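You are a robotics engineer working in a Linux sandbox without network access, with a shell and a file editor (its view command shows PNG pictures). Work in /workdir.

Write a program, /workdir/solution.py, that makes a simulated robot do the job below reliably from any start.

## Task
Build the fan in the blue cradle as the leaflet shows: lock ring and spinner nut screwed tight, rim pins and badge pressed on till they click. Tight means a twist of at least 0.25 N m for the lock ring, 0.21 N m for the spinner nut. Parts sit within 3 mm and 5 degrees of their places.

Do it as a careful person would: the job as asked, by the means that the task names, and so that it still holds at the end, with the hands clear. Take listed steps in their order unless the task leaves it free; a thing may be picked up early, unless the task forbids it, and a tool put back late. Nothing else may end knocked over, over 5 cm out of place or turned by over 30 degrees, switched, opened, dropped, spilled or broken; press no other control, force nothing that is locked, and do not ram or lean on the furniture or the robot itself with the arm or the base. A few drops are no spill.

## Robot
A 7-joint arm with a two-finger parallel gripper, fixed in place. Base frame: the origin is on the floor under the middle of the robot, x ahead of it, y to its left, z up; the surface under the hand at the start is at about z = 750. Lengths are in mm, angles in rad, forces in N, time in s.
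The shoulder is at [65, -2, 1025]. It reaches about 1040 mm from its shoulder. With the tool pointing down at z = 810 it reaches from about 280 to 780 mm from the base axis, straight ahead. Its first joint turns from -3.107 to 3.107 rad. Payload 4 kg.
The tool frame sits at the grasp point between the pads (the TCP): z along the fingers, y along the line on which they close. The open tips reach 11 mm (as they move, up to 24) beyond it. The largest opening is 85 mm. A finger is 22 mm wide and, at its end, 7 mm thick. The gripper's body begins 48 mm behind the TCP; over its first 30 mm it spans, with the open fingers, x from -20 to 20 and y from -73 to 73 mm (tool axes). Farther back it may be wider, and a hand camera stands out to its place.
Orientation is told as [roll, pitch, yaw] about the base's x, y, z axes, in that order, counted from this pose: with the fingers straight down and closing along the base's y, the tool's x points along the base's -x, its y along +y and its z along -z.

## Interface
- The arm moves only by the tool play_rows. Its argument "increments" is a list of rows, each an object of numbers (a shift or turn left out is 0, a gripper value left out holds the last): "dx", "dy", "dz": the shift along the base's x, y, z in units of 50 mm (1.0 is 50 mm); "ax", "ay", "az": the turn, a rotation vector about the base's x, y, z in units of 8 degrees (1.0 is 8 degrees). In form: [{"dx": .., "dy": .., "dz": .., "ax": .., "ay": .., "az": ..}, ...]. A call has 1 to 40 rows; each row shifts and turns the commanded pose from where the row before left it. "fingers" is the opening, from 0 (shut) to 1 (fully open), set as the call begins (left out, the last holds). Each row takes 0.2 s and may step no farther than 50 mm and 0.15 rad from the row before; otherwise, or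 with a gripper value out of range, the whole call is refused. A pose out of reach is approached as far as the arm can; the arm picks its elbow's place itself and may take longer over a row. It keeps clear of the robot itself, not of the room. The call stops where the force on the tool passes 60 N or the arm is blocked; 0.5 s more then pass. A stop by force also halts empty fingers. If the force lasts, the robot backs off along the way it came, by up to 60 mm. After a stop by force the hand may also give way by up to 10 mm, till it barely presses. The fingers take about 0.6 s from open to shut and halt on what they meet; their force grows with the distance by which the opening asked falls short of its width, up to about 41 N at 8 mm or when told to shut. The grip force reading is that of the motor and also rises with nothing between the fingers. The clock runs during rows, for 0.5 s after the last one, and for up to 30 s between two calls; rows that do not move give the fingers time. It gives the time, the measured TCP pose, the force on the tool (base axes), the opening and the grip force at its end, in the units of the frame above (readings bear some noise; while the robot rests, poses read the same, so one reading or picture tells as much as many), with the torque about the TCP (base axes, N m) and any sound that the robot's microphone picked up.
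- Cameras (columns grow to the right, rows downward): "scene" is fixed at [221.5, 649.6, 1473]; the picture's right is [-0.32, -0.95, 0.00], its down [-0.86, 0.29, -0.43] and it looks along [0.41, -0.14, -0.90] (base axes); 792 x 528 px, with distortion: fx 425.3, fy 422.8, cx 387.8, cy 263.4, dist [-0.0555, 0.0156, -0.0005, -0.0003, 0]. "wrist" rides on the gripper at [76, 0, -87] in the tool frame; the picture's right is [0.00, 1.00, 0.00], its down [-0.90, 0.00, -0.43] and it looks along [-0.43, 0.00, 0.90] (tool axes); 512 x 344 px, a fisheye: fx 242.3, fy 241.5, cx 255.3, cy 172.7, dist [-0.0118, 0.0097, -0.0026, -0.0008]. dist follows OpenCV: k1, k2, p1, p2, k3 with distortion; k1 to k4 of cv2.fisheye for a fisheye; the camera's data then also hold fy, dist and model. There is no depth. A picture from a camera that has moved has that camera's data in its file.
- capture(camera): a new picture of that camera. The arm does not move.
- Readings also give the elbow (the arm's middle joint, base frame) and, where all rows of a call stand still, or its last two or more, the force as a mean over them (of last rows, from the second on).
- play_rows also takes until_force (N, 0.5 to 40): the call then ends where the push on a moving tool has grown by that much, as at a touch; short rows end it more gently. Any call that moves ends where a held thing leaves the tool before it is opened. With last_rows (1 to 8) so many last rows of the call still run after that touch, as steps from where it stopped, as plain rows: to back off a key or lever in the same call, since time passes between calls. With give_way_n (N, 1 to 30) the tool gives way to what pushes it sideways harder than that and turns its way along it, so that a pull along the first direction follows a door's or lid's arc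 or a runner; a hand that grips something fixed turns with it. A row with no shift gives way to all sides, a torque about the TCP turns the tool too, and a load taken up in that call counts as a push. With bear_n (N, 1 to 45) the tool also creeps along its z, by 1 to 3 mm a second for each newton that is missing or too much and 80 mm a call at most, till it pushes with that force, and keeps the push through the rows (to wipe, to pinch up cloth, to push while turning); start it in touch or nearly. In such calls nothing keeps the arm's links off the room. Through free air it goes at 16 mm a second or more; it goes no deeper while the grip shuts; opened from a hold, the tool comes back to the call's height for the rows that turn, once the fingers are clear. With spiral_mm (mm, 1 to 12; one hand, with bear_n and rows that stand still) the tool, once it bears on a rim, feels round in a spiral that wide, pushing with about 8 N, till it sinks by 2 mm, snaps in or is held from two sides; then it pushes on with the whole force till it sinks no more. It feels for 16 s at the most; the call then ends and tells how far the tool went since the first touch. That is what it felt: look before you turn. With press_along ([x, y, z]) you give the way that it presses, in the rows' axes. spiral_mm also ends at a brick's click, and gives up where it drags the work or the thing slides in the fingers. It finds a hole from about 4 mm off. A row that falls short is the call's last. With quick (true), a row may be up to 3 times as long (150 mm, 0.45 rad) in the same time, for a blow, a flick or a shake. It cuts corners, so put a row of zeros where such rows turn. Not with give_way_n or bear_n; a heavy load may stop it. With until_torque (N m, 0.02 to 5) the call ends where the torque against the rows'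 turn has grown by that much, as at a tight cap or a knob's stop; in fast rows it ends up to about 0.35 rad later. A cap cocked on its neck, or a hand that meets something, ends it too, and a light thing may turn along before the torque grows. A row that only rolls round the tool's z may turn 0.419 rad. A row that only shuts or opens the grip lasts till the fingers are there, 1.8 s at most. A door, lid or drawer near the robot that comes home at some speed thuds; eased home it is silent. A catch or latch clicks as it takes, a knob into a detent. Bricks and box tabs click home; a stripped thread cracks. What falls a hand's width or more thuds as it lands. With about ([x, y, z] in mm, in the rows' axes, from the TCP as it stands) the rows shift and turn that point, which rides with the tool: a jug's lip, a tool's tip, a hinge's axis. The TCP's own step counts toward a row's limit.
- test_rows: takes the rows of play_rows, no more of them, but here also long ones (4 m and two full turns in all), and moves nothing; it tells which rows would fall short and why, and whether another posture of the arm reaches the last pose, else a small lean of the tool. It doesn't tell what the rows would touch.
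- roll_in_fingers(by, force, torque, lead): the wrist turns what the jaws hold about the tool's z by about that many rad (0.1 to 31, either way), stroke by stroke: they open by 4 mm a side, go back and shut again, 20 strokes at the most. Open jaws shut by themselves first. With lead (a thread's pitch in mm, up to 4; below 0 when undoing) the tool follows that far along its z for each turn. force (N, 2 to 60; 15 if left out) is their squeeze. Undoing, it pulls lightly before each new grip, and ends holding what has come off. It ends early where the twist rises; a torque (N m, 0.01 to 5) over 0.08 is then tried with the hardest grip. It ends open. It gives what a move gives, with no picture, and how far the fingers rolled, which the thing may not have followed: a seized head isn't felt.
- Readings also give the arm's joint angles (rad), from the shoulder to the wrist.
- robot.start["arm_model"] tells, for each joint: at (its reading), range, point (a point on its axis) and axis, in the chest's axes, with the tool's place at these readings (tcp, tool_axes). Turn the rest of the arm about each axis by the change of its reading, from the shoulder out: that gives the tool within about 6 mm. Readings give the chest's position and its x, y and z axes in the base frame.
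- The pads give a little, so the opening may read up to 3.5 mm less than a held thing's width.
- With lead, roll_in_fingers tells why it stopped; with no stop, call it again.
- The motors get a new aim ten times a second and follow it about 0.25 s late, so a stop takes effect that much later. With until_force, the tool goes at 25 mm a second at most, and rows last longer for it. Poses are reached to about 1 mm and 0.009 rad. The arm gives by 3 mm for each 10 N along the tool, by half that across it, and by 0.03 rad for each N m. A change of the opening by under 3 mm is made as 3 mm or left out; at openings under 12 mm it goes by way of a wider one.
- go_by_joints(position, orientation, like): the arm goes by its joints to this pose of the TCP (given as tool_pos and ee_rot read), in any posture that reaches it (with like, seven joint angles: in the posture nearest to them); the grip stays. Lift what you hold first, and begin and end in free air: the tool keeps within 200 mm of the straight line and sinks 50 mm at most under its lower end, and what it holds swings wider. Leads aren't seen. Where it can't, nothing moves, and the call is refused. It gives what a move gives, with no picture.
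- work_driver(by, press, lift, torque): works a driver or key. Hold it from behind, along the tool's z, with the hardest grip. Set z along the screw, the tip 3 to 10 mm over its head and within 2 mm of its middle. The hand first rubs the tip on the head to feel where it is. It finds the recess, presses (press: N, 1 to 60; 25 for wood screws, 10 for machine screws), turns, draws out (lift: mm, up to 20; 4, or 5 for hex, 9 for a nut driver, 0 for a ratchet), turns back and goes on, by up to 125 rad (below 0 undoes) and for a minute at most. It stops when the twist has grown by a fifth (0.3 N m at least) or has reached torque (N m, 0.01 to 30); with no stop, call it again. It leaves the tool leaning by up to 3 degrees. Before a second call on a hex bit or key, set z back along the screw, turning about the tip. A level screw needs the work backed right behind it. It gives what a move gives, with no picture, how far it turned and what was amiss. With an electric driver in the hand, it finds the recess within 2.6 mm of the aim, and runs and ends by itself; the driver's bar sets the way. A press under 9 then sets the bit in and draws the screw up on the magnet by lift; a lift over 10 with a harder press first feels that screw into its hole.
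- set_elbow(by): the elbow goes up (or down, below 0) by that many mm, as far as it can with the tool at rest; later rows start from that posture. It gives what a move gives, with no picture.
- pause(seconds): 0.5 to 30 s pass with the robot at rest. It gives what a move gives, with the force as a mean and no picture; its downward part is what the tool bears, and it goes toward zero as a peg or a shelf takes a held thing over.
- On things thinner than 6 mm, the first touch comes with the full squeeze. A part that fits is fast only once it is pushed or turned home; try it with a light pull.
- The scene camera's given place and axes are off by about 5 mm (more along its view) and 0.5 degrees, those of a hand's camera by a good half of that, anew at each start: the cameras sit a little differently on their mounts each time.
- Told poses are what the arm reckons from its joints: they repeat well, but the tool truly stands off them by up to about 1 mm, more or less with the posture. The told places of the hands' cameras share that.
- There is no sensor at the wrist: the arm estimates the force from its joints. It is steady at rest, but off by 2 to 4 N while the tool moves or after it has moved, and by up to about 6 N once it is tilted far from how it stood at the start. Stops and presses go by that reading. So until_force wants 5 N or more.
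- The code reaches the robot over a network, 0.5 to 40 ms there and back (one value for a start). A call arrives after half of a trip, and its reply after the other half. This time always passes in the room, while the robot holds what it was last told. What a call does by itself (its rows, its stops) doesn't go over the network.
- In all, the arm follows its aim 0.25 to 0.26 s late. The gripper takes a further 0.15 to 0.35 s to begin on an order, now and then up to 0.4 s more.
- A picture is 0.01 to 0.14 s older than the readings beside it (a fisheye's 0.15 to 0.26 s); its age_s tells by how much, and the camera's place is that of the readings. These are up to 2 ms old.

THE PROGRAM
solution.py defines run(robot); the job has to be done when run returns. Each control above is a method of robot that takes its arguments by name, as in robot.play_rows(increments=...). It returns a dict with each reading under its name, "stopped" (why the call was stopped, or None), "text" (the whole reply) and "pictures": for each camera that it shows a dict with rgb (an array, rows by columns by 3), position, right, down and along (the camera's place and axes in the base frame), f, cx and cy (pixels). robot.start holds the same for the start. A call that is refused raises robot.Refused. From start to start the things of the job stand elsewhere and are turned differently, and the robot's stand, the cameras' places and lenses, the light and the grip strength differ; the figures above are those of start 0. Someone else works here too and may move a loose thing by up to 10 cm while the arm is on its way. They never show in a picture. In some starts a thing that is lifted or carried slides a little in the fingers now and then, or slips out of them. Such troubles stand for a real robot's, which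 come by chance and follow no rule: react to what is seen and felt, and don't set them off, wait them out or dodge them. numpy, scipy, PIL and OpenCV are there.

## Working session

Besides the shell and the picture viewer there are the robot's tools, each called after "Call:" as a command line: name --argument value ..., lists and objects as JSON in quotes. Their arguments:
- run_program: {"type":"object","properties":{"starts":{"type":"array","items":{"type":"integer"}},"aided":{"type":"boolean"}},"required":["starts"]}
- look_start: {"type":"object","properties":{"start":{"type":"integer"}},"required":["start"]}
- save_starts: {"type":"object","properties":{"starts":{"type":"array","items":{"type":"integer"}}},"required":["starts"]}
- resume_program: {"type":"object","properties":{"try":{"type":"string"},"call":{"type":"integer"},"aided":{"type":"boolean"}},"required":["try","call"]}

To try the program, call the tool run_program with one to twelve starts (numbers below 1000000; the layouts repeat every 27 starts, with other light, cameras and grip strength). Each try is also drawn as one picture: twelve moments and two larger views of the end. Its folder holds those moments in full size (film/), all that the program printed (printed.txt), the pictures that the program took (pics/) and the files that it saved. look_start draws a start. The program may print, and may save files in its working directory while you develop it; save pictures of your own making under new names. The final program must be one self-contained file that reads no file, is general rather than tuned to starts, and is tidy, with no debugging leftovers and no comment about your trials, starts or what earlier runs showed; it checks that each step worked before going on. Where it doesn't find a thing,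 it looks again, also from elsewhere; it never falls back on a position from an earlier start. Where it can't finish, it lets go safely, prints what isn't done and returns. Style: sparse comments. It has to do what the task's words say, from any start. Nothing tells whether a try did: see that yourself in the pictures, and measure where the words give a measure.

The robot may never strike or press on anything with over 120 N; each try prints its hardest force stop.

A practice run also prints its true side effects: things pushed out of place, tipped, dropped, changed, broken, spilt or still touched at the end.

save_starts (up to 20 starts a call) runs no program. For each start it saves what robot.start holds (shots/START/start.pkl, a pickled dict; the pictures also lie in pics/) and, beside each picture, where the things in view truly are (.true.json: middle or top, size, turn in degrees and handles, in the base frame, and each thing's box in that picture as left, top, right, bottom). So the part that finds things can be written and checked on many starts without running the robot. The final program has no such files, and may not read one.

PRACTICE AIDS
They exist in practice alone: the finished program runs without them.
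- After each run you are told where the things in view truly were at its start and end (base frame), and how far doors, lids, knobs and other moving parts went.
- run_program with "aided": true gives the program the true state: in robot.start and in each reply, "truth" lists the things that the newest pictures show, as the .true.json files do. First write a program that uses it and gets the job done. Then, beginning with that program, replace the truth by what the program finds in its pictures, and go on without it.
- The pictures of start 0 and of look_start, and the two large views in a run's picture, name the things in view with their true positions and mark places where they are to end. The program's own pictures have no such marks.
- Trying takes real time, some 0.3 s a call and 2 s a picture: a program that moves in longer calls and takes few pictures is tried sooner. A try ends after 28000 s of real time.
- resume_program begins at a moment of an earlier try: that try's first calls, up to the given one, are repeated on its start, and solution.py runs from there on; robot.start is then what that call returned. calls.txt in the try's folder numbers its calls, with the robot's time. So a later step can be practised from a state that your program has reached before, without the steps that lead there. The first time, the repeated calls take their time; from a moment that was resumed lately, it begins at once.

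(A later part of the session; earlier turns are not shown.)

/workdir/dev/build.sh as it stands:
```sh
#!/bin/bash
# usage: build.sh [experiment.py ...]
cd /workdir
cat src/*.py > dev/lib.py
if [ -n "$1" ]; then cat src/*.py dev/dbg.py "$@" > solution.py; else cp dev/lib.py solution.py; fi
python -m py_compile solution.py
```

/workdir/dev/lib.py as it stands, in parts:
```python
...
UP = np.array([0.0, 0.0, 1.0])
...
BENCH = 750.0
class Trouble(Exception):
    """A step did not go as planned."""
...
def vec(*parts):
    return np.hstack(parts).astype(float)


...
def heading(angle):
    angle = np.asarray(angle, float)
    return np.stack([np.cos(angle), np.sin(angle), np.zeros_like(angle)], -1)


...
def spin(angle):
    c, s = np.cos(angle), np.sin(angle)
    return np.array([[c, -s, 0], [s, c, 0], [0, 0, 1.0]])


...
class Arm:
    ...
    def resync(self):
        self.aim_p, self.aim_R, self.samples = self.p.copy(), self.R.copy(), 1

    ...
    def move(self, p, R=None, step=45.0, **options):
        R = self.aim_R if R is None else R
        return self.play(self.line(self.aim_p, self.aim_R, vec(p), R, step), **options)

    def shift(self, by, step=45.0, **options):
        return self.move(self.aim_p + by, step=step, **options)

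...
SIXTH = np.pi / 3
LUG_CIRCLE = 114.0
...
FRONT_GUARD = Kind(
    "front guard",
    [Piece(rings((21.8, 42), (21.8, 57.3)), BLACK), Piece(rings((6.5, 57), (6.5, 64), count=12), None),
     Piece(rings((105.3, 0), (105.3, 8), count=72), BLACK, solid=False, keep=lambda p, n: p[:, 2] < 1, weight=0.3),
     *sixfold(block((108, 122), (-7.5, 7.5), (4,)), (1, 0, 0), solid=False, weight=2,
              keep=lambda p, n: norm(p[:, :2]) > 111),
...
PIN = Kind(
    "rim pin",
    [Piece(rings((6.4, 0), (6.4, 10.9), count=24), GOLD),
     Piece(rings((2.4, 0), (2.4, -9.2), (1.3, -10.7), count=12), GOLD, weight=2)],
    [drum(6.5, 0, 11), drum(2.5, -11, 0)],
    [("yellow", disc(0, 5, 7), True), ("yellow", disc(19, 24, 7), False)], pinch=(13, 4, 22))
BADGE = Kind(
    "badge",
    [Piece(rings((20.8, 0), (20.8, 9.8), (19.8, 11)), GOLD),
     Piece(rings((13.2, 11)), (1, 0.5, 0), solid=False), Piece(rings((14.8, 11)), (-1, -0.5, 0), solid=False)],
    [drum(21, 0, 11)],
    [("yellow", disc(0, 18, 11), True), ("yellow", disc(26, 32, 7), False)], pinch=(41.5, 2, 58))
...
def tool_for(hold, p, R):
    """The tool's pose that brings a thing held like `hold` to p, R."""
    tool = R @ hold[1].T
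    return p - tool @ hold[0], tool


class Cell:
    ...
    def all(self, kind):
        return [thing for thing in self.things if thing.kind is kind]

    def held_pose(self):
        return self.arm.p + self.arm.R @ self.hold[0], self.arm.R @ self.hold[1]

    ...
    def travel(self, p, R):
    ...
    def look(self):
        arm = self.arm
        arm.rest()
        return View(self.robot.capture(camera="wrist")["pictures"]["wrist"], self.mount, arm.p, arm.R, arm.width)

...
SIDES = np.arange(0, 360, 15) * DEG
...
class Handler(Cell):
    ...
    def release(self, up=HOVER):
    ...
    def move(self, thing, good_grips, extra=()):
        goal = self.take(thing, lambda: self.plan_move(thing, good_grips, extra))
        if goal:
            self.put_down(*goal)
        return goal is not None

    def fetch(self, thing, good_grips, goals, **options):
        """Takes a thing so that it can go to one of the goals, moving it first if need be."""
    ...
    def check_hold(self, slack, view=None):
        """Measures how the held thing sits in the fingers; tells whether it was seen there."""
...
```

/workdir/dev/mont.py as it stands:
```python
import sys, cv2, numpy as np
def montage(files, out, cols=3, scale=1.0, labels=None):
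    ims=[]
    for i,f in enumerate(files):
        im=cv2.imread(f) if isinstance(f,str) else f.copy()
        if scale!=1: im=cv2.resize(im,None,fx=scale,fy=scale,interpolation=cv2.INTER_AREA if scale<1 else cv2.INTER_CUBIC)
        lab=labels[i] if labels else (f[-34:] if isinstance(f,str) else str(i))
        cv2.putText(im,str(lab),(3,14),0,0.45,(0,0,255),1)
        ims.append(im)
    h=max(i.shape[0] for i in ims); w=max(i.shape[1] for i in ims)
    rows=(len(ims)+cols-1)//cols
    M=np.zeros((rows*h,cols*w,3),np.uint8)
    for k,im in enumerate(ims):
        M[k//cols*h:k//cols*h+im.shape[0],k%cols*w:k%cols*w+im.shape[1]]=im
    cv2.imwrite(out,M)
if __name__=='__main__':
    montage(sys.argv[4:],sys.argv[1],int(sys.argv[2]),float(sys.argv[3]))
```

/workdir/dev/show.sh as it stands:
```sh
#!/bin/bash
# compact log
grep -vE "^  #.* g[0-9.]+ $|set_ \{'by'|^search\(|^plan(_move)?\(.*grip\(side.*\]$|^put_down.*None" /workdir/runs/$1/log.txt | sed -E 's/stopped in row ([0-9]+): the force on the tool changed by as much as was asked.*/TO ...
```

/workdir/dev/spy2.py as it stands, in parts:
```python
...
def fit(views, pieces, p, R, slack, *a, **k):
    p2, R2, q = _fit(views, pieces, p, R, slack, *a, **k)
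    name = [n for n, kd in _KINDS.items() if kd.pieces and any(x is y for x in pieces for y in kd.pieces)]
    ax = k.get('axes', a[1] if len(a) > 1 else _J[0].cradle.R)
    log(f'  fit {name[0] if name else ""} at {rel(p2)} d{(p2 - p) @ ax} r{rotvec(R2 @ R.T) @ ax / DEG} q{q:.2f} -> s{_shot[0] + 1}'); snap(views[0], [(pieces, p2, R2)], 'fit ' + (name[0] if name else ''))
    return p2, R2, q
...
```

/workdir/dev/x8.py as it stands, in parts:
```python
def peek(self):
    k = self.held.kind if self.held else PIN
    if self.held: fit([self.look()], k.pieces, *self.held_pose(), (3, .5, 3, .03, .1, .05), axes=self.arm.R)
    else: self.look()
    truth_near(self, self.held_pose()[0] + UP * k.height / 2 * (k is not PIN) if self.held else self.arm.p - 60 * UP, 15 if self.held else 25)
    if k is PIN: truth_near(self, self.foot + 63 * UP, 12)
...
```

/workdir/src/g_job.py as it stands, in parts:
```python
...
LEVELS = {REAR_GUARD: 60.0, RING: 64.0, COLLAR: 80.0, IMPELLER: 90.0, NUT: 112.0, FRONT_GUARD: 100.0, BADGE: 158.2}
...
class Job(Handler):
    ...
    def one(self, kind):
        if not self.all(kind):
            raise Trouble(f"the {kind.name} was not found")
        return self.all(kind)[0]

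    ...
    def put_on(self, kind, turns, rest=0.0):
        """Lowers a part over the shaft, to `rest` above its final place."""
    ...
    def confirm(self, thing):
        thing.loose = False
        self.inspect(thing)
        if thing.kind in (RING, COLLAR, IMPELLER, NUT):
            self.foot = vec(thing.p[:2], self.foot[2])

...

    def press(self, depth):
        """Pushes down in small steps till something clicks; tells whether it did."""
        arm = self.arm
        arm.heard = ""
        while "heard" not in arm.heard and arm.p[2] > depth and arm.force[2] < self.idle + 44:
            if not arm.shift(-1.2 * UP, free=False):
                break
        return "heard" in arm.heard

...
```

```bash
cd /workdir && dev/show.sh 030_start21 | tail -90
```

```text
 seen lock ring@[94.5 -169.9 0]y-0t0 q0.87 moved [-0.12 -0.43]
 fit lock ring at [-0.5 1.4 150.8] d[-1.66 0.33 0.94] r[-0.34 -1.06 0.1] q0.69 -> s11
 TRUTH lock ring [-0 1.5 159] 64.0 0 [902.0, 916.0]
 #368 play11 {'until_force': 6.0} t530.0 p[410.1, 396.7, 854.2] f[-0.9, 1.7, 2.4] w49.5 g42.1 TOUCH@11
lower([1.5 1.7 81] 8.00) -> True
 #369 roll {'by': 31.0, 'force': 20, 'torque': 0.5, 'lead': 1.25} t594.5 p[409.9, 395.6, 852.7] f[-1.97, 1.77, 2.24] w73.5 g0.0 fingers rolled: 16.232 | strokes: 6
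 #370 roll {'by': 31.0, 'force': 20, 'torque': 0.5, 'lead': 1.25} t655.8 p[409.1, 395.8, 852.7] f[-1.4, 1.65, 1.64] w73.2 g0.0 fingers rolled: 12.566 | strokes: 5
 #371 roll {'by': 31.0, 'force': 20, 'torque': 0.5, 'lead': 1.25} t710.1 p[410.0, 396.0, 853.1] f[-1.39, 1.18, -0.13] w73.5 g0.0 fingers rolled: 8.762 | strokes: 5 | stopped: the twist at the wrist ro
 fit lock ring at [-0.2 -0 74.6] d[-1.69 -1.71 0.56] r[0.11 1.19 0] q0.57 -> s12
inspect(lock ring@[1.5 1.7 74]y0t0) -> 0.57
== checkpoint ring call 382 t=724.1
plan(shaft collar@[228.9 -469 0]y0t0 (([-0.2 -0 90]) ([-0.2 -0 90]) ([-0.2 -0 90]) ([-0.2 -0 90]) ([-0.2 -0 90]) ([-0.2 -0 90]) ([-0.2 -0 90]) ([-0.2 -0 90]))) -> None
 seen shaft collar@[228.3 -469.3 0]y0t0 q0.94 moved [-0.28 -0.63]
 #395 play10 {'until_force': 5} t747.1 p[661.1, 239.0, 776.6] f[-0.6, 1.5, -1.6] w17.1 g42.8 TOUCH@10
 seen shaft collar@[70.1 -295.5 0]y-30t0 q0.97 moved [0.73 -0.41]
 fit shaft collar at [-1.7 -0.5 149.7] d[-1.68 0.05 2.25] r[0.31 -4.92 0.01] q0.54 -> s15
 TRUTH shaft collar [0.7 -0.6 157] 162.0 1 [902.0, 912.0]
lower([-0.2 -0 90] 46.00) -> True
 fit shaft collar at [0.1 -0 89.2] d[0.18 -0.35 -0.55] r[-0.07 0.18 -0] q0.41 -> s16
inspect(shaft collar@[-0.1 0.3 89.8]y0t0) -> 0.41
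 seen impeller@[165.2 198.7 0]y69t0 q0.79 moved [0.53 0.16]
 #439 play10 {'until_force': 5} t809.2 p[297.2, 609.5, 787.3] f[-1.2, 1.8, 1.1] w40.8 g42.7 TOUCH@10
 seen impeller@[69.5 229.4 0]y72t0 q0.78 moved [-0.3 -0.26]
 fit impeller at [0.1 -0.3 151.5] d[-0.17 0.38 0.14] r[0.14 -0.95 -0.21] q0.60 -> s19
 TRUTH small impeller [-7.1 -1.3 162] -90.0 0 [901.0, 924.0]
 #457 play35 {'until_force': 6.0} t835.7 p[415.4, 401.6, 885.0] f[-0.5, 1.7, 0.8] w40.8 g42.4 TOUCH@35
lower([0.1 -0 100] 36.00) -> True
 fit impeller at [0.3 -0.1 100.6] d[0.28 -0.28 0.3] r[-0.24 0.35 0.15] q0.55 -> s20
inspect(impeller@[0 0.2 100.3]y30t0) -> 0.55
== checkpoint imp call 467 t=848.0
 seen spinner nut@[-104.5 -168.8 0]y-0t0 q0.00 moved [-0.77 1.28]
seek(spinner nut@[-104.9 -170.2 0]y-0t0) -> None
plan(spinner nut@[-43.4 -149.4 0]y0t0 (([0.3 -0.1 129]) ([0.3 -0.1 129]) ([0.3 -0.1 129]) ([0.3 -0.1 129]) ([0.3 -0.1 129]) ([0.3 -0.1 129]) ([0.3 -0.1 129]) ([0.3 -0.1 129]))) -> None
 seen spinner nut@[-43.9 -150 0]y0t0 q0.73 moved [0.05 -0.71]
 #490 play10 {'until_force': 5} t880.9 p[473.9, 218.4, 780.1] f[-1.7, 1.7, 1.9] w29.1 g42.7 TOUCH@9
 seen spinner nut@[-79.8 -169.8 0]y0t0 q0.86 moved [-0.08 0.16]
 fit spinner nut at [-0 -0.9 152.5] d[-0.47 0.27 -0.56] r[0.13 3.65 -0.38] q0.63 -> s24
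 TRUTH spinner nut [0.7 -0.6 164] -149.0 0 [903.0, 925.0]
 #509 play10 {'until_force': 6.0} t907.0 p[410.7, 395.9, 912.5] f[-1.8, 2.3, 2.6] w29.7 g42.8 TOUCH@7
 #512 play10 {'until_force': 6.0} t910.6 p[411.2, 396.3, 913.3] f[-1.6, 1.3, 0.8] w29.7 g42.5 TOUCH@8
 #515 play10 {'until_force': 6.0} t914.0 p[410.5, 396.8, 912.7] f[-0.1, 0.9, 0.3] w29.7 g42.5 TOUCH@7
 #518 play10 {'until_force': 6.0} t918.1 p[409.6, 396.1, 907.3] f[-2.0, 0.6, -0.4] w29.7 g43.0 TOUCH@10
lower([0.3 -0.1 129] 7.00) -> True
 #519 roll {'by': 31.0, 'force': 20, 'torque': 0.42, 'lead': 1.25} t982.4 p[410.3, 396.1, 904.2] f[-0.26, 3.74, 0.44] w44.1 g0.1 fingers rolled: 16.232 | strokes: 6
 #520 roll {'by': 31.0, 'force': 20, 'torque': 0.42, 'lead': 1.25} t1041.8 p[409.5, 395.2, 902.3] f[-1.29, 2.42, 1.76] w43.5 g0.1 fingers rolled: 12.566 | strokes: 5
 #521 roll {'by': 31.0, 'force': 20, 'torque': 0.42, 'lead': 1.25} t1095.2 p[409.7, 397.4, 901.5] f[0.47, 3.27, 1.39] w42.9 g0.1 fingers rolled: 8.762 | strokes: 5 | stopped: the twist at the wrist ro
 fit spinner nut at [0 -0.1 122.2] d[-0.26 -0.03 0.18] r[0.1 -0.67 0] q0.58 -> s25
inspect(spinner nut@[0.3 -0.1 122]y0t0) -> 0.58
== checkpoint nut call 532 t=1108.6
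 fit rear guard at [-0.6 -0.2 69.1] d[-0.97 -1.22 -0.18] r[-0.07 -0.03 -1.43] q0.85 -> s26
inspect(rear guard@[0.4 1 69.3]y-45t1 () (1 1 1 0.01 0.01 0.06)) -> 0.85
 seen front guard@[-107.4 -398.8 0]y29t0 q0.81 moved [-0.29 -0.2]
 fit front guard at [-108.1 -398.7 39.1] d[0.24 0.61 0.18] r[-0.27 0.12 -0.22] q0.78 -> s28
 fit front guard at [-0 -0 160.] d[-0.59 -0.23 -0.02] r[-0.05 -0.15 0.06] q0.84 -> s29
 TRUTH small front guard [0.7 -0.6 192] 134.0 0 [909.0, 976.0]
lower([0 -0.1 110] 4.00) -> True
 fit front guard at [0.5 0.2 109.8] d[-0.13 0.25 0.03] r[-0.1 0.14 -0.01] q0.87 -> s30
inspect(front guard@[0.6 -0 109.8]y74t0) -> 0.87
 TRUTH fan motor [-0 0.1 73] -44.0 0 [760.0, 886.0]
 TRUTH dished rear guard [-0 0.1 92] -106.0 0 [820.0, 864.0]
 TRUTH shaft collar [-0 0.1 95] 163.0 0 [840.0, 850.0]
 TRUTH small impeller [-7.1 -1.3 111] -89.0 0 [850.0, 872.0]
 TRUTH small front guard [0.7 0.8 142] 134.0 0 [860.0, 924.0]
 TRUTH lock ring [-0 0.1 81] 52.0 0 [824.0, 838.0]
 TRUTH spinner nut [-0 0.1 133] -166.0 0 [872.0, 894.0]
== checkpoint fg call 566 t=1153.7
 fit rim pin at [99.7 54.7 141.6] d[-0.59 -0.01 -0.07] r[-0.01 -0.44 -0] q0.69 -> s31
 fit front guard at [0.2 -0.1 109.9] d[-0.24 -0.34 0.06] r[0 0 0.] q1.00 -> s32
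 #579 play10 {'until_force': 6.0} t1177.1 p[444.9, 511.6, 900.5] f[-1.3, 0.3, 3.6] w12.9 g42.8 TOUCH@10
 #582 play10 {'until_force': 6.0} t1182.7 p[444.1, 511.2, 900.5] f[0.7, 1.9, 1.4] w12.9 g42.9 TOUCH@10
 #585 play10 {'until_force': 6.0} t1186.4 p[444.1, 512.4, 901.5] f[0.5, 1.9, 1.7] w12.9 g42.9 TOUCH@8
 #588 play10 {'until_force': 6.0} t1190.5 p[442.9, 511.8, 902.6] f[1.1, 2.8, 2.4] w12.9 g42.6 TOUCH@10
 #591 play10 {'until_force': 6.0} t1194.0 p[442.5, 509.4, 903.6] f[-2.1, 2.4, 0.3] w12.9 g42.8 TOUCH@6
 #594 play10 {'until_force': 6.0} t1198.0 p[445.8, 511.5, 900.7] f[0.1, 4.0, 1.3] w12.9 g42.7 TOUCH@10
 #597 play10 {'until_force': 6.0} t1202.1 p[445.7, 513.1, 900.2] f[-0.3, 2.7, 1.4] w12.9 g42.9 TOUCH@10
lower([100.1 54.9 118.7] 6 3) -> True
 fit rim pin at [101.5 54.1 121.4] d[-0.87 0.08 0.59] r[-0.07 -4.91 -0.02] q0.64 -> s33
 TRUTH rim pin [101.8 53.8 122] 132.0 6 [860.0, 884.0]
 TRUTH fan motor [-0 0.1 73] -45.0 0 [760.0, 886.0]
 TRUTH lock ring [-0 0.1 81] 51.0 0 [824.0, 838.0]
 #620 play1 t1218.7 p[448.7, 515.5, 886.5] f[1.4, 4.0, 16.6] w12.9 g43.0 heard: snap
press(885.70) -> True
 fit rim pin at [106.6 54 108] d[-0.48 -0.02 -0.25] r[-0.07 0.14 -0] q0.58 -> s34
 TRUTH rim pin [106.8 54.5 108] 131.0 4 [847.0, 870.0]
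 TRUTH fan motor [3.5 0.8 75] -45.0 4 [760.0, 890.0]
 TRUTH lock ring [3.5 0.8 83] 51.0 4 [824.0, 842.0]
 TRUTH rim pin [99.7 54.5 114] 132.0 0 [853.0, 875.0]
 TRUTH fan motor [-0 0.1 73] -44.0 0 [760.0, 886.0]
 TRUTH lock ring [-0 0.1 81] 52.0 0 [824.0, 838.0]
== checkpoint pin0 call 627 t=1225.5
```

```bash
cd /workdir && awk '/checkpoint fg/,0' runs/030_start21/log.txt | grep "#" | sed -n '8,70p' | sed -E 's/stopped in row.*/TOUCH/' | cut -c1-130; python dev/mont.py /tmp/m.png 2 0.8 runs/030_start21/s31* runs/030_start21/s32* runs/030_start21/s33* runs/030_start21/s34*
```

```text
  #574 play22  t1171.8 p[443.5, 511.1, 920.5] f[0.8, 1.8, 1.9] m[-0.29, 0.14, 0.05] w12.9 g42.5 
  #577 play2  t1173.8 p[443.6, 511.7, 907.0] f[-1.1, 2.0, 0.6] m[-0.29, -0.1, 0.05] w12.9 g42.7 
  #578 play1  t1174.6 p[443.8, 511.4, 905.5] f[-1.7, 1.3, 1.1] m[-0.19, -0.2, 0.07] w12.9 g42.9 
  #579 play10 {'until_force': 6.0} t1177.1 p[444.9, 511.6, 900.5] f[-1.3, 0.3, 3.6] m[-0.13, -0.1, 0.09] w12.9 g42.8 TOUCH
  #580 play1  t1178.6 p[444.4, 511.2, 905.7] f[0.4, 2.8, 1.1] m[-0.39, 0.04, -0.01] w12.9 g43.0 
  #581 play1  t1180.0 p[443.6, 511.0, 904.7] f[-0.5, 1.8, -0.2] m[-0.19, -0.1, 0.09] w12.9 g42.7 
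  #582 play10 {'until_force': 6.0} t1182.7 p[444.1, 511.2, 900.5] f[0.7, 1.9, 1.4] m[-0.23, 0.01, 0.17] w12.9 g42.9 TOUCH
  #583 play1  t1183.6 p[444.0, 510.9, 904.7] f[-0.8, 1.6, -3.8] m[-0.18, -0.13, 0.11] w12.9 g42.6 
  #584 play1  t1184.3 p[443.8, 512.4, 905.1] f[-0.7, 3.0, -3.5] m[-0.38, -0.15, 0.08] w12.9 g43.2 
  #585 play10 {'until_force': 6.0} t1186.4 p[444.1, 512.4, 901.5] f[0.5, 1.9, 1.7] m[-0.36, 0.08, 0.15] w12.9 g42.9 TOUCH
  #586 play1  t1187.1 p[444.0, 512.2, 905.6] f[-0.4, 2.8, -0.2] m[-0.38, -0.11, 0.16] w12.9 g42.9 
  #587 play1  t1187.8 p[441.7, 511.3, 905.2] f[-0.9, 3.9, 0.8] m[-0.49, -0.12, 0.15] w12.9 g43.5 
  #588 play10 {'until_force': 6.0} t1190.5 p[442.9, 511.8, 902.6] f[1.1, 2.8, 2.4] m[-0.44, 0.22, 0.12] w12.9 g42.6 TOUCH
  #589 play1  t1191.4 p[441.3, 511.0, 905.6] f[1.1, 1.3, -0.2] m[-0.2, 0.27, 0.07] w12.9 g42.2 
  #590 play1  t1192.3 p[442.1, 509.3, 904.9] f[-2.3, 1.2, -1.1] m[-0.26, -0.25, 0.06] w12.9 g42.6 
  #591 play10 {'until_force': 6.0} t1194.0 p[442.5, 509.4, 903.6] f[-2.1, 2.4, 0.3] m[-0.48, -0.24, 0.09] w12.9 g42.8 TOUCH
  #592 play1  t1194.7 p[442.5, 509.2, 905.8] f[-1.4, 3.3, -0.2] m[-0.54, -0.26, 0.01] w12.9 g42.6 
  #593 play1  t1195.4 p[445.7, 510.7, 905.0] f[-0.8, 1.1, 0.2] m[-0.24, -0.14, -0.01] w12.9 g43.3 
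  #594 play10 {'until_force': 6.0} t1198.0 p[445.8, 511.5, 900.7] f[0.1, 4.0, 1.3] m[-0.65, -0.02, 0.07] w12.9 g42.7 TOUCH
  #595 play1  t1198.7 p[445.6, 511.3, 905.1] f[-0.2, 2.7, 0.5] m[-0.48, -0.07, -0.03] w12.9 g42.3 
  #596 play1  t1199.4 p[445.4, 512.7, 904.9] f[-1.5, 1.0, 0.1] m[-0.28, -0.25, 0.04] w12.9 g42.9 
  #597 play10 {'until_force': 6.0} t1202.1 p[445.7, 513.1, 900.2] f[-0.3, 2.7, 1.4] m[-0.53, -0.09, 0.02] w12.9 g42.9 TOUCH
  #600 play1  t1204.1 p[445.2, 512.6, 900.7] f[0.2, 4.4, 4.5] m[-0.64, -0.06, -0.02] w12.9 g42.9 
  #601 play1  t1204.8 p[445.7, 513.2, 900.1] f[1.3, 4.6, 4.9] m[-0.59, -0.05, -0.01] w12.9 g43.0 
  #602 play1  t1205.6 p[446.0, 513.6, 899.4] f[1.4, 4.6, 5.6] m[-0.48, -0.09, -0.02] w12.9 g42.7 
  #603 play1  t1206.3 p[446.1, 514.0, 898.7] f[1.7, 5.1, 6.5] m[-0.45, -0.14, 0.0] w12.9 g43.2 
  #604 play1  t1207.0 p[446.4, 514.2, 898.1] f[1.2, 6.0, 6.8] m[-0.52, -0.25, 0.01] w12.9 g42.3 
  #605 play1  t1207.8 p[446.7, 514.5, 897.6] f[1.1, 5.5, 7.5] m[-0.48, -0.24, 0.03] w12.9 g43.2 
  #606 play1  t1208.5 p[446.7, 514.4, 895.9] f[0.2, 6.2, 7.7] m[-0.53, -0.45, 0.08] w12.9 g42.5 
  #607 play1  t1209.2 p[446.7, 514.4, 895.9] f[0.2, 6.2, 7.8] m[-0.51, -0.45, 0.08] w12.9 g42.2 
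  #608 play1  t1210.0 p[447.1, 514.6, 895.5] f[0.4, 6.6, 8.4] m[-0.58, -0.43, 0.08] w12.9 g42.3 
  #609 play1  t1210.7 p[448.2, 515.0, 894.5] f[0.8, 6.8, 8.7] m[-0.54, -0.47, 0.08] w12.9 g43.3 
  #610 play1  t1211.4 p[448.4, 515.1, 894.1] f[0.7, 7.0, 9.2] m[-0.47, -0.54, 0.08] w12.9 g43.4 
  #611 play1  t1212.2 p[448.3, 515.8, 893.5] f[1.1, 6.2, 9.5] m[-0.4, -0.58, 0.1] w12.9 g43.1 
  #612 play1  t1212.9 p[448.3, 515.7, 893.0] f[1.4, 7.3, 11.0] m[-0.38, -0.56, 0.08] w12.9 g42.7 
  #613 play1  t1213.6 p[448.4, 515.6, 892.7] f[1.4, 7.1, 11.4] m[-0.38, -0.55, 0.07] w12.9 g42.6 
  #614 play1  t1214.3 p[448.4, 515.6, 892.4] f[1.1, 7.1, 12.5] m[-0.39, -0.55, 0.08] w12.9 g43.1 
  #615 play1  t1215.1 p[448.3, 515.5, 892.2] f[0.9, 6.8, 13.7] m[-0.41, -0.53, 0.07] w12.9 g43.0 
  #616 play1  t1215.8 p[448.3, 515.5, 891.9] f[0.6, 6.4, 15.0] m[-0.43, -0.54, 0.07] w12.9 g43.0 
  #617 play1  t1216.5 p[448.4, 515.6, 891.4] f[0.4, 6.0, 16.3] m[-0.45, -0.51, 0.07] w12.9 g42.9 
  #618 play1  t1217.3 p[448.5, 515.6, 891.1] f[0.1, 5.7, 17.5] m[-0.47, -0.5, 0.07] w12.9 g42.9 
  #619 play1  t1218.0 p[448.6, 515.6, 890.8] f[-0.2, 5.4, 18.9] m[-0.51, -0.5, 0.07] w12.9 g43.1 
  #620 play1  t1218.7 p[448.7, 515.5, 886.5] f[1.4, 4.0, 16.6] m[-0.17, -0.34, 0.08] w12.9 g43.0 heard: snap
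  #623 play1 {'fingers': 0.16} t1222.2 p[447.3, 515.7, 888.2] f[-1.53, 1.12, 2.15] m[-0.3, -0.1, 0.06] w14.4 g0.4 
  #624 play1 {'fingers': 0.26} t1223.3 p[448.2, 515.0, 887.9] f[-1.77, 2.11, 3.33] m[-0.33, -0.26, 0.08] w22.5 g0.2 
  #625 play3  t1224.5 p[445.3, 512.7, 914.0] f[-1.3, 2.2, -1.3] m[-0.25, -0.23, -0.01] w22.5 g0.1 
```

View /tmp/m.png

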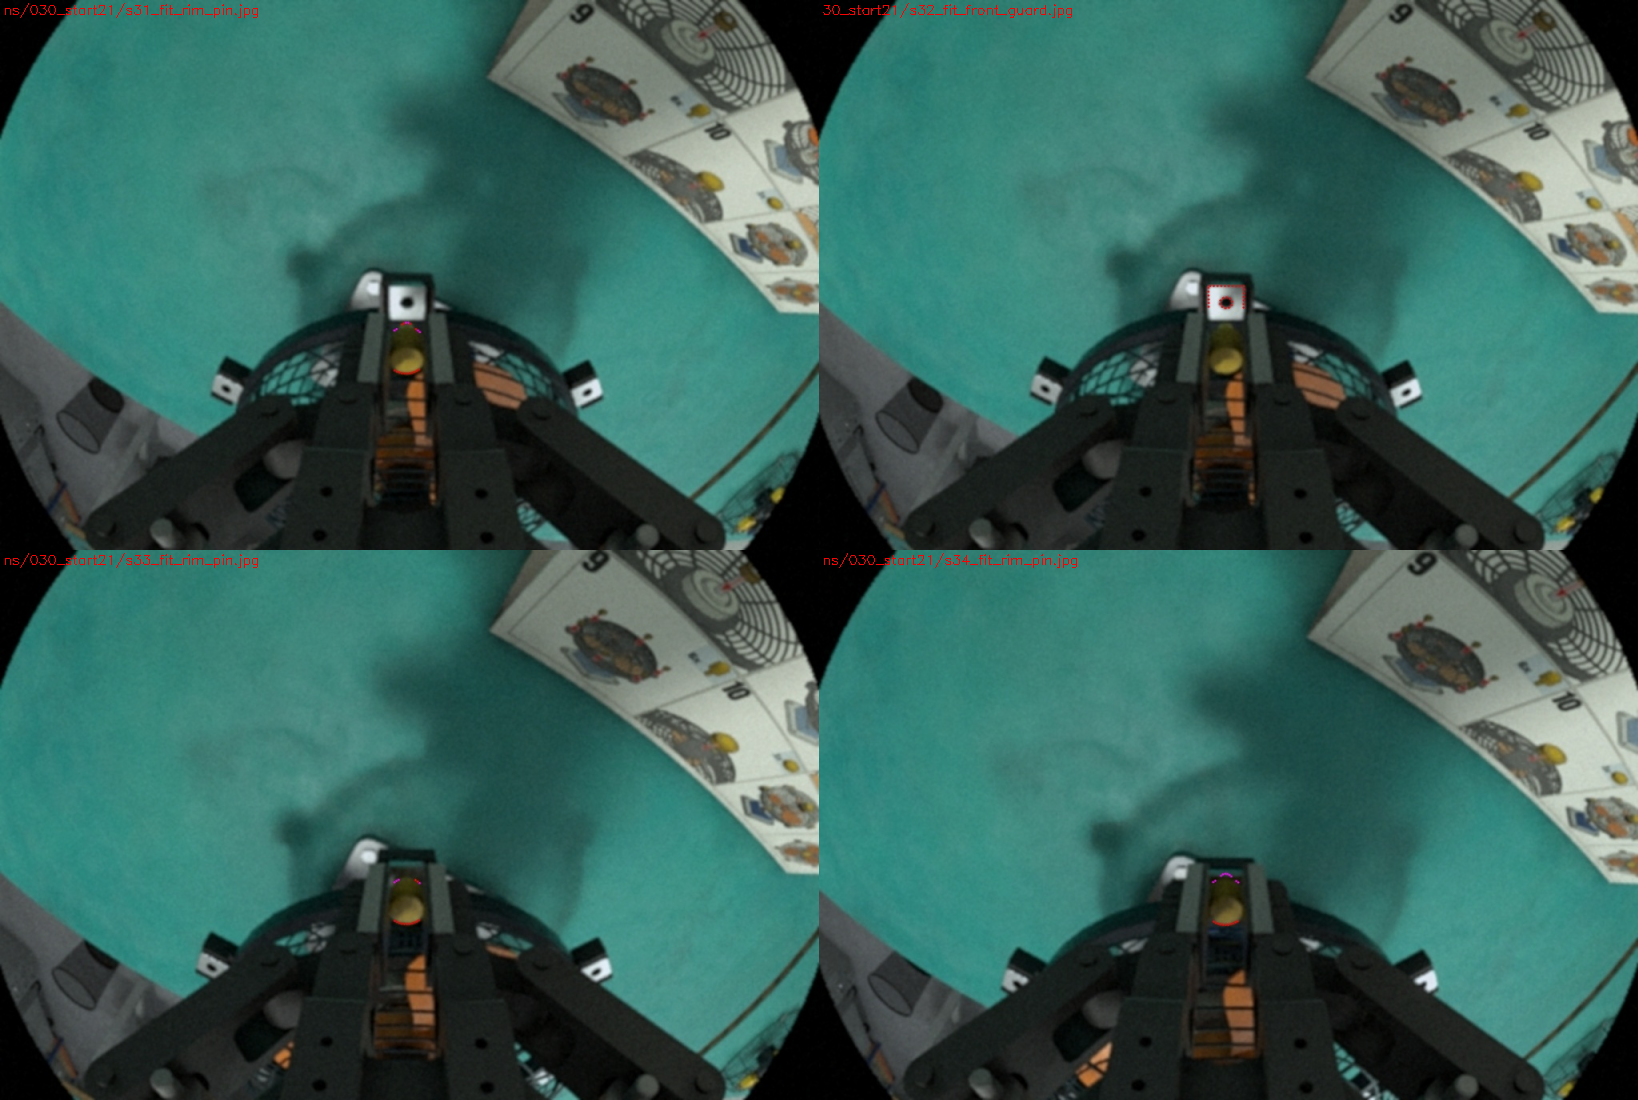

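```bash
cd /workdir && python - <<'E'
s=open('src/g_job.py').read()
a=s.index('    def press(')
s=s[:a]+'''    def press(self, p, missed=np.inf):
        """Pushes the held thing down to p till it clicks; gives up if it meets resistance `missed` above that."""
        arm, idle = self.arm, self.arm.force[2]
        while arm.shift(-2.5 * UP, free=False) and "heard" not in arm.reply:
            push, high = arm.force[2] - idle, self.held_pose()[0][2] - p[2]
            if push > 48 or high < -16 or push > 12 and high > missed:
                break
        return any(sound in str(arm.reply.get("heard")) for sound in ("snap", "click"))

    def fit_pin(self, lug):
        arm, guard = self.arm, self.one(FRONT_GUARD)
        pin = [pin for pin in self.all(PIN) if not pin.loose and pin.p[2] < BENCH + 30][0]
        hole = guard.p + guard.R @ vec(LUG_CIRCLE * heading(lug * SIXTH)[:2], 4)
        p, R = self.fetch(pin, grips, [(hole, spin(guard.yaw + lug * SIXTH + a)) for a in SIDES[::3]])
        self.travel(*tool_for(self.hold, p + 28 * UP, R))
        view = self.look()
        self.check_hold((1, 0.2, 0.5, 0.01, 0.01, 0), view)
        seen, _, quality = fit([view], FRONT_GUARD.pieces[3 + lug::6], guard.p, guard.R, (2, 2, 0.4, 0, 0, 0), (5, 3, 2, 2))
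        p = p + seen - guard.p
        arm.move(*tool_for(self.hold, p + 14 * UP, R), step=8)
        if not self.press(p, 5):
            raise Trouble("the pin did not click")
        arm.move(*tool_for(self.hold, p - 1.5 * UP, R), step=5, free=False)
        self.release()
        self.peek()

    def fit_badge(self):
        badge = self.put_on(BADGE, SIDES[::2], 1.0)
        if not self.press(self.foot + LEVELS[BADGE] * UP):
            raise Trouble("the badge did not click")
        self.arm.resync()
        self.release()
        self.confirm(badge)
'''
open('src/g_job.py','w').write(s)
E
sed -i "s/^FROM, UNTIL = .*/FROM, UNTIL = ('030_start21', 'fg'), 'badge'/" dev/x8.py; dev/build.sh dev/spy2.py dev/x8.py; grep -n "^566\|^565\|^567\| 566 " runs/030_start21/calls.txt | cut -c1-150; wc -l runs/030_start21/calls.txt
```

```text
565:565 1153.7 s pause
566:566 1153.7 s capture
567:567 1155.2 s play_rows
627 runs/030_start21/calls.txt
```

Call:
resume_program --try "030_start21" --call 566 --aided true

```text
start 21: the program ran to its end; ended at 1247 s after 91 calls; force stops 0; side effects: sf front is still touched; sf pin3 is still touched; picture: runs/031_start21/film.png
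truly, at the start (base frame, mm): fan motor middle [298.0, 346.0, 813.0], turned 19.0 degrees; dished rear guard middle [118.0, 551.0, 772.0], turned -43.0 degrees; shaft collar middle [904.0, 226.0, 755.0], turned 165.0 degrees; small impeller middle [387.0, 646.0, 761.0], turned -51.0 degrees; small front guard middle [617.0, 38.0, 782.0], turned 89.0 degrees; lock ring middle [519.0, 516.0, 757.0], turned 34.0 degrees; spinner nut middle [457.0, 244.0, 761.0], turned 122.0 degrees; centre badge middle [402.0, 825.0, 755.0], turned -35.0 degrees; rim pin middle [562.0, 411.0, 756.0], turned 81.0 degrees; rim pin middle [469.0, 357.0, 760.0], turned -46.0 degrees; rim pin middle [417.0, 215.0, 756.0], turned -61.0 degrees; rim pin middle [172.0, 354.0, 756.0], turned 83.0 degrees; rim pin middle [259.0, 428.0, 756.0], turned -21.0 degrees; rim pin middle [453.0, 182.0, 756.0], turned -54.0 degrees
truly, at the end (base frame, mm): fan motor middle [405.0, 396.0, 826.0], turned -45.0 degrees; dished rear guard middle [403.0, 395.0, 845.0], turned -107.0 degrees; small impeller middle [396.0, 389.0, 864.0], turned -90.0 degrees; small front guard middle [399.0, 395.0, 895.0], turned 133.0 degrees; lock ring middle [404.0, 396.0, 834.0], turned 51.0 degrees; centre badge middle [402.0, 825.0, 755.0], turned -35.0 degrees; rim pin middle [434.0, 504.0, 872.0], turned 131.0 degrees; rim pin middle [326.0, 240.0, 766.0], turned 29.0 degrees; rim pin middle [293.0, 371.0, 860.0], turned -33.0 degrees; rim pin middle [254.0, 312.0, 766.0], turned -165.0 degrees; rim pin middle [324.0, 479.0, 860.0], turned 117.0 degrees; rim pin middle [302.0, 264.0, 766.0], turned -30.0 degrees
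```

```bash
cd /workdir && dev/show.sh 031_start21 | grep -v "TRUTH lock" | tail -90
```

```text
restored fg 566 1153.7 1153.7
 fit rim pin at [99.2 54.7 141.3] d[-0.64 0.07 -0.11] r[-0.13 -0.07 -0] q0.73 -> s1
 fit front guard at [0.6 -0.2 109.9] d[0.14 -0.46 0.04] r[0 0 0.] q1.00 -> s2
 #590 play1 t1183.2 p[447.7, 514.5, 886.6] f[1.6, 5.5, 15.8] w12.9 g42.7 heard: snap
press([100.5 54.8 113.7] 5) -> True
 TRUTH rim pin [99.7 54.5 114] 132.0 1 [853.0, 875.0]
 TRUTH fan motor [-0 0.1 73] -44.0 0 [760.0, 886.0]
== checkpoint pin0 call 596 t=1188.8
 fit rim pin at [2.7 111.8 142] d[-2.53 0.01 -0.55] r[-0 -0.12 0] q0.20 -> s3
 fit front guard at [0.5 -0.1 109.9] d[0.07 -0.34 0.07] r[0 0 0.] q0.75 -> s4
 #620 play1 t1213.2 p[325.4, 486.5, 885.8] f[-4.7, 4.0, 15.5] w12.3 g42.4 heard: snap
press([2.8 113.9 113.6] 5) -> True
 TRUTH rim pin [3.6 113.9 114] 118.0 2 [853.0, 875.0]
 TRUTH fan motor [-0 0.1 73] -44.0 0 [760.0, 886.0]
== checkpoint pin1 call 626 t=1218.9
 fit rim pin at [-97.8 59.9 141] d[0.52 -0.02 0.12] r[0.01 0.02 -0] q0.26 -> s5
 fit front guard at [0.3 0.7 109.9] d[-0.17 0.53 0.06] r[0 0 0.] q0.97 -> s6
press([-97.3 59.7 113.8] 5) -> False
Traceback (most recent call last):
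 File "solution.py", line 1419, in run
 f(job); checkpoint(job, name)
 ~^^^^^
 File "solution.py", line 1412, in <lambda>
 *[(f'pin{i}', lambda j, i=i: j.fit_pin(i)) for i in range(6)], ('badge', lambda j: j.fit_badge())]
 ~~~~~~~~~^^^
 File "solution.py", line 1271, in fit_pin
 raise Trouble("the pin did not click")
<run_path>.Trouble: the pin did not click
```

```bash
cd /workdir && awk '/checkpoint pin1/,0' runs/031_start21/log.txt | grep "#" | sed -E 's/stopped in row.*/TOUCH/' | cut -c1-130; python dev/mont.py /tmp/m.png 2 0.8 runs/031_start21/s03* runs/031_start21/s05*  runs/031_start21/s06* runs/031_start21/s04*
```

```text
  #627 play1 {'fingers': 0.26} t1219.7 p[328.2, 481.9, 930.2] f[-1.48, 2.07, -0.03] m[-0.29, -0.18, 0.1] w22.5 g0.1 
  #628 play10  t1222.4 p[272.1, 287.7, 833.8] f[-1.2, 1.7, -0.7] m[-0.19, -0.22, 0.09] w22.5 g0.0 
  #629 play1  t1223.2 p[272.8, 287.7, 816.0] f[-0.4, 2.1, 0.7] m[-0.22, -0.12, 0.12] w22.5 g0.1 
  #630 play8 {'until_force': 7} t1225.3 p[273.4, 287.2, 793.8] f[-1.5, 3.0, 0.2] m[-0.43, -0.21, 0.02] w22.5 g0.1 
  #631 play1  t1226.1 p[273.6, 287.5, 794.2] f[-1.6, 2.9, 0.3] m[-0.4, -0.23, 0.02] w22.5 g0.1 
  #632 play1 {'fingers': 0.0} t1227.4 p[273.2, 287.6, 794.2] f[-0.98, 2.86, 0.07] m[-0.41, -0.11, 0.08] w12.9 g42.9 
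  #633 play3  t1228.5 p[273.4, 288.0, 834.7] f[-1.9, 4.2, -0.5] m[-0.48, -0.3, 0.07] w12.9 g42.6 
  #634 play6  t1230.3 p[294.9, 368.5, 919.3] f[0.4, 0.3, 0.0] m[-0.02, -0.12, 0.06] w12.9 g42.9 
  #635 set_ {'by': 80} t1231.1 p[294.5, 367.9, 919.3] f[0.0, 0.3, -0.3] m[-0.07, -0.16, 0.08] w12.9 g42.7 out of reach, approached
  #638 play2  t1233.3 p[294.8, 368.2, 905.9] f[-0.5, 2.4, 0.1] m[-0.38, -0.13, 0.15] w12.9 g42.2 
  #639 play1  t1234.0 p[294.9, 368.5, 903.6] f[-0.8, 3.1, -0.4] m[-0.48, -0.16, 0.16] w12.9 g43.4 
  #640 play1  t1234.8 p[294.9, 368.5, 901.8] f[-0.9, 3.5, 1.1] m[-0.6, -0.1, 0.13] w12.9 g43.0 
  #641 play1  t1235.5 p[294.8, 368.7, 901.0] f[-1.7, 2.7, 4.5] m[-0.59, -0.13, 0.12] w12.9 g42.5 
  #642 play1  t1236.2 p[294.0, 368.4, 899.2] f[-2.3, 2.0, 7.3] m[-0.59, -0.05, 0.08] w12.9 g42.6 
  #643 play1  t1236.9 p[293.6, 368.0, 897.6] f[-4.6, 0.3, 10.4] m[-0.56, -0.07, 0.07] w12.9 g42.5 
  #644 play1  t1237.7 p[293.2, 367.8, 894.8] f[-4.7, -1.0, 12.2] m[-0.42, -0.01, 0.06] w12.9 g43.0 
  #645 play1  t1238.4 p[293.1, 368.1, 893.0] f[-5.0, -1.5, 11.6] m[-0.32, -0.01, 0.02] w12.9 g42.8 
  #646 play1  t1239.1 p[292.4, 368.5, 891.9] f[-5.1, -1.4, 13.0] m[-0.26, -0.03, 0.04] w12.9 g43.0 
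  #647 play1  t1239.9 p[292.7, 369.1, 890.5] f[-6.9, -0.9, 16.0] m[-0.24, -0.22, 0.03] w12.3 g42.6 
  #648 play1  t1240.6 p[292.2, 370.0, 890.0] f[-8.8, -2.6, 20.1] m[-0.19, -0.13, 0.03] w12.3 g42.5 
  #649 play1  t1241.3 p[291.5, 370.0, 889.6] f[-9.6, -2.9, 23.2] m[-0.18, -0.12, 0.03] w12.3 g42.3 
  #650 play1  t1242.1 p[291.2, 370.2, 888.9] f[-10.9, -2.8, 27.0] m[-0.2, -0.12, 0.03] w12.3 g42.3 
  #651 play1  t1242.8 p[290.9, 370.4, 888.4] f[-11.2, -3.9, 31.0] m[-0.21, -0.15, 0.0] w12.3 g43.1 
  #652 play1  t1243.5 p[290.8, 370.7, 888.2] f[-11.5, -4.7, 35.1] m[-0.23, -0.19, 0.01] w12.3 g43.2 
  #653 play1  t1244.2 p[291.2, 370.7, 887.0] f[-12.3, -5.2, 37.0] m[-0.15, -0.17, -0.04] w12.9 g42.5 
  #654 play1  t1245.0 p[290.9, 370.5, 884.9] f[-11.9, -5.2, 37.4] m[-0.36, -0.16, -0.02] w12.3 g43.1 
  #655 play1  t1245.7 p[290.4, 370.2, 882.2] f[-13.8, -5.0, 41.6] m[-0.38, -0.19, -0.07] w12.3 g42.7 
  #656 play1  t1246.5 p[290.3, 370.2, 882.0] f[-14.2, -5.8, 45.7] m[-0.38, -0.24, -0.04] w12.3 g42.9 
  #657 play1  t1247.2 p[290.1, 370.1, 881.8] f[-14.8, -6.8, 49.6] m[-0.43, -0.27, -0.04] w12.3 g42.5 
```

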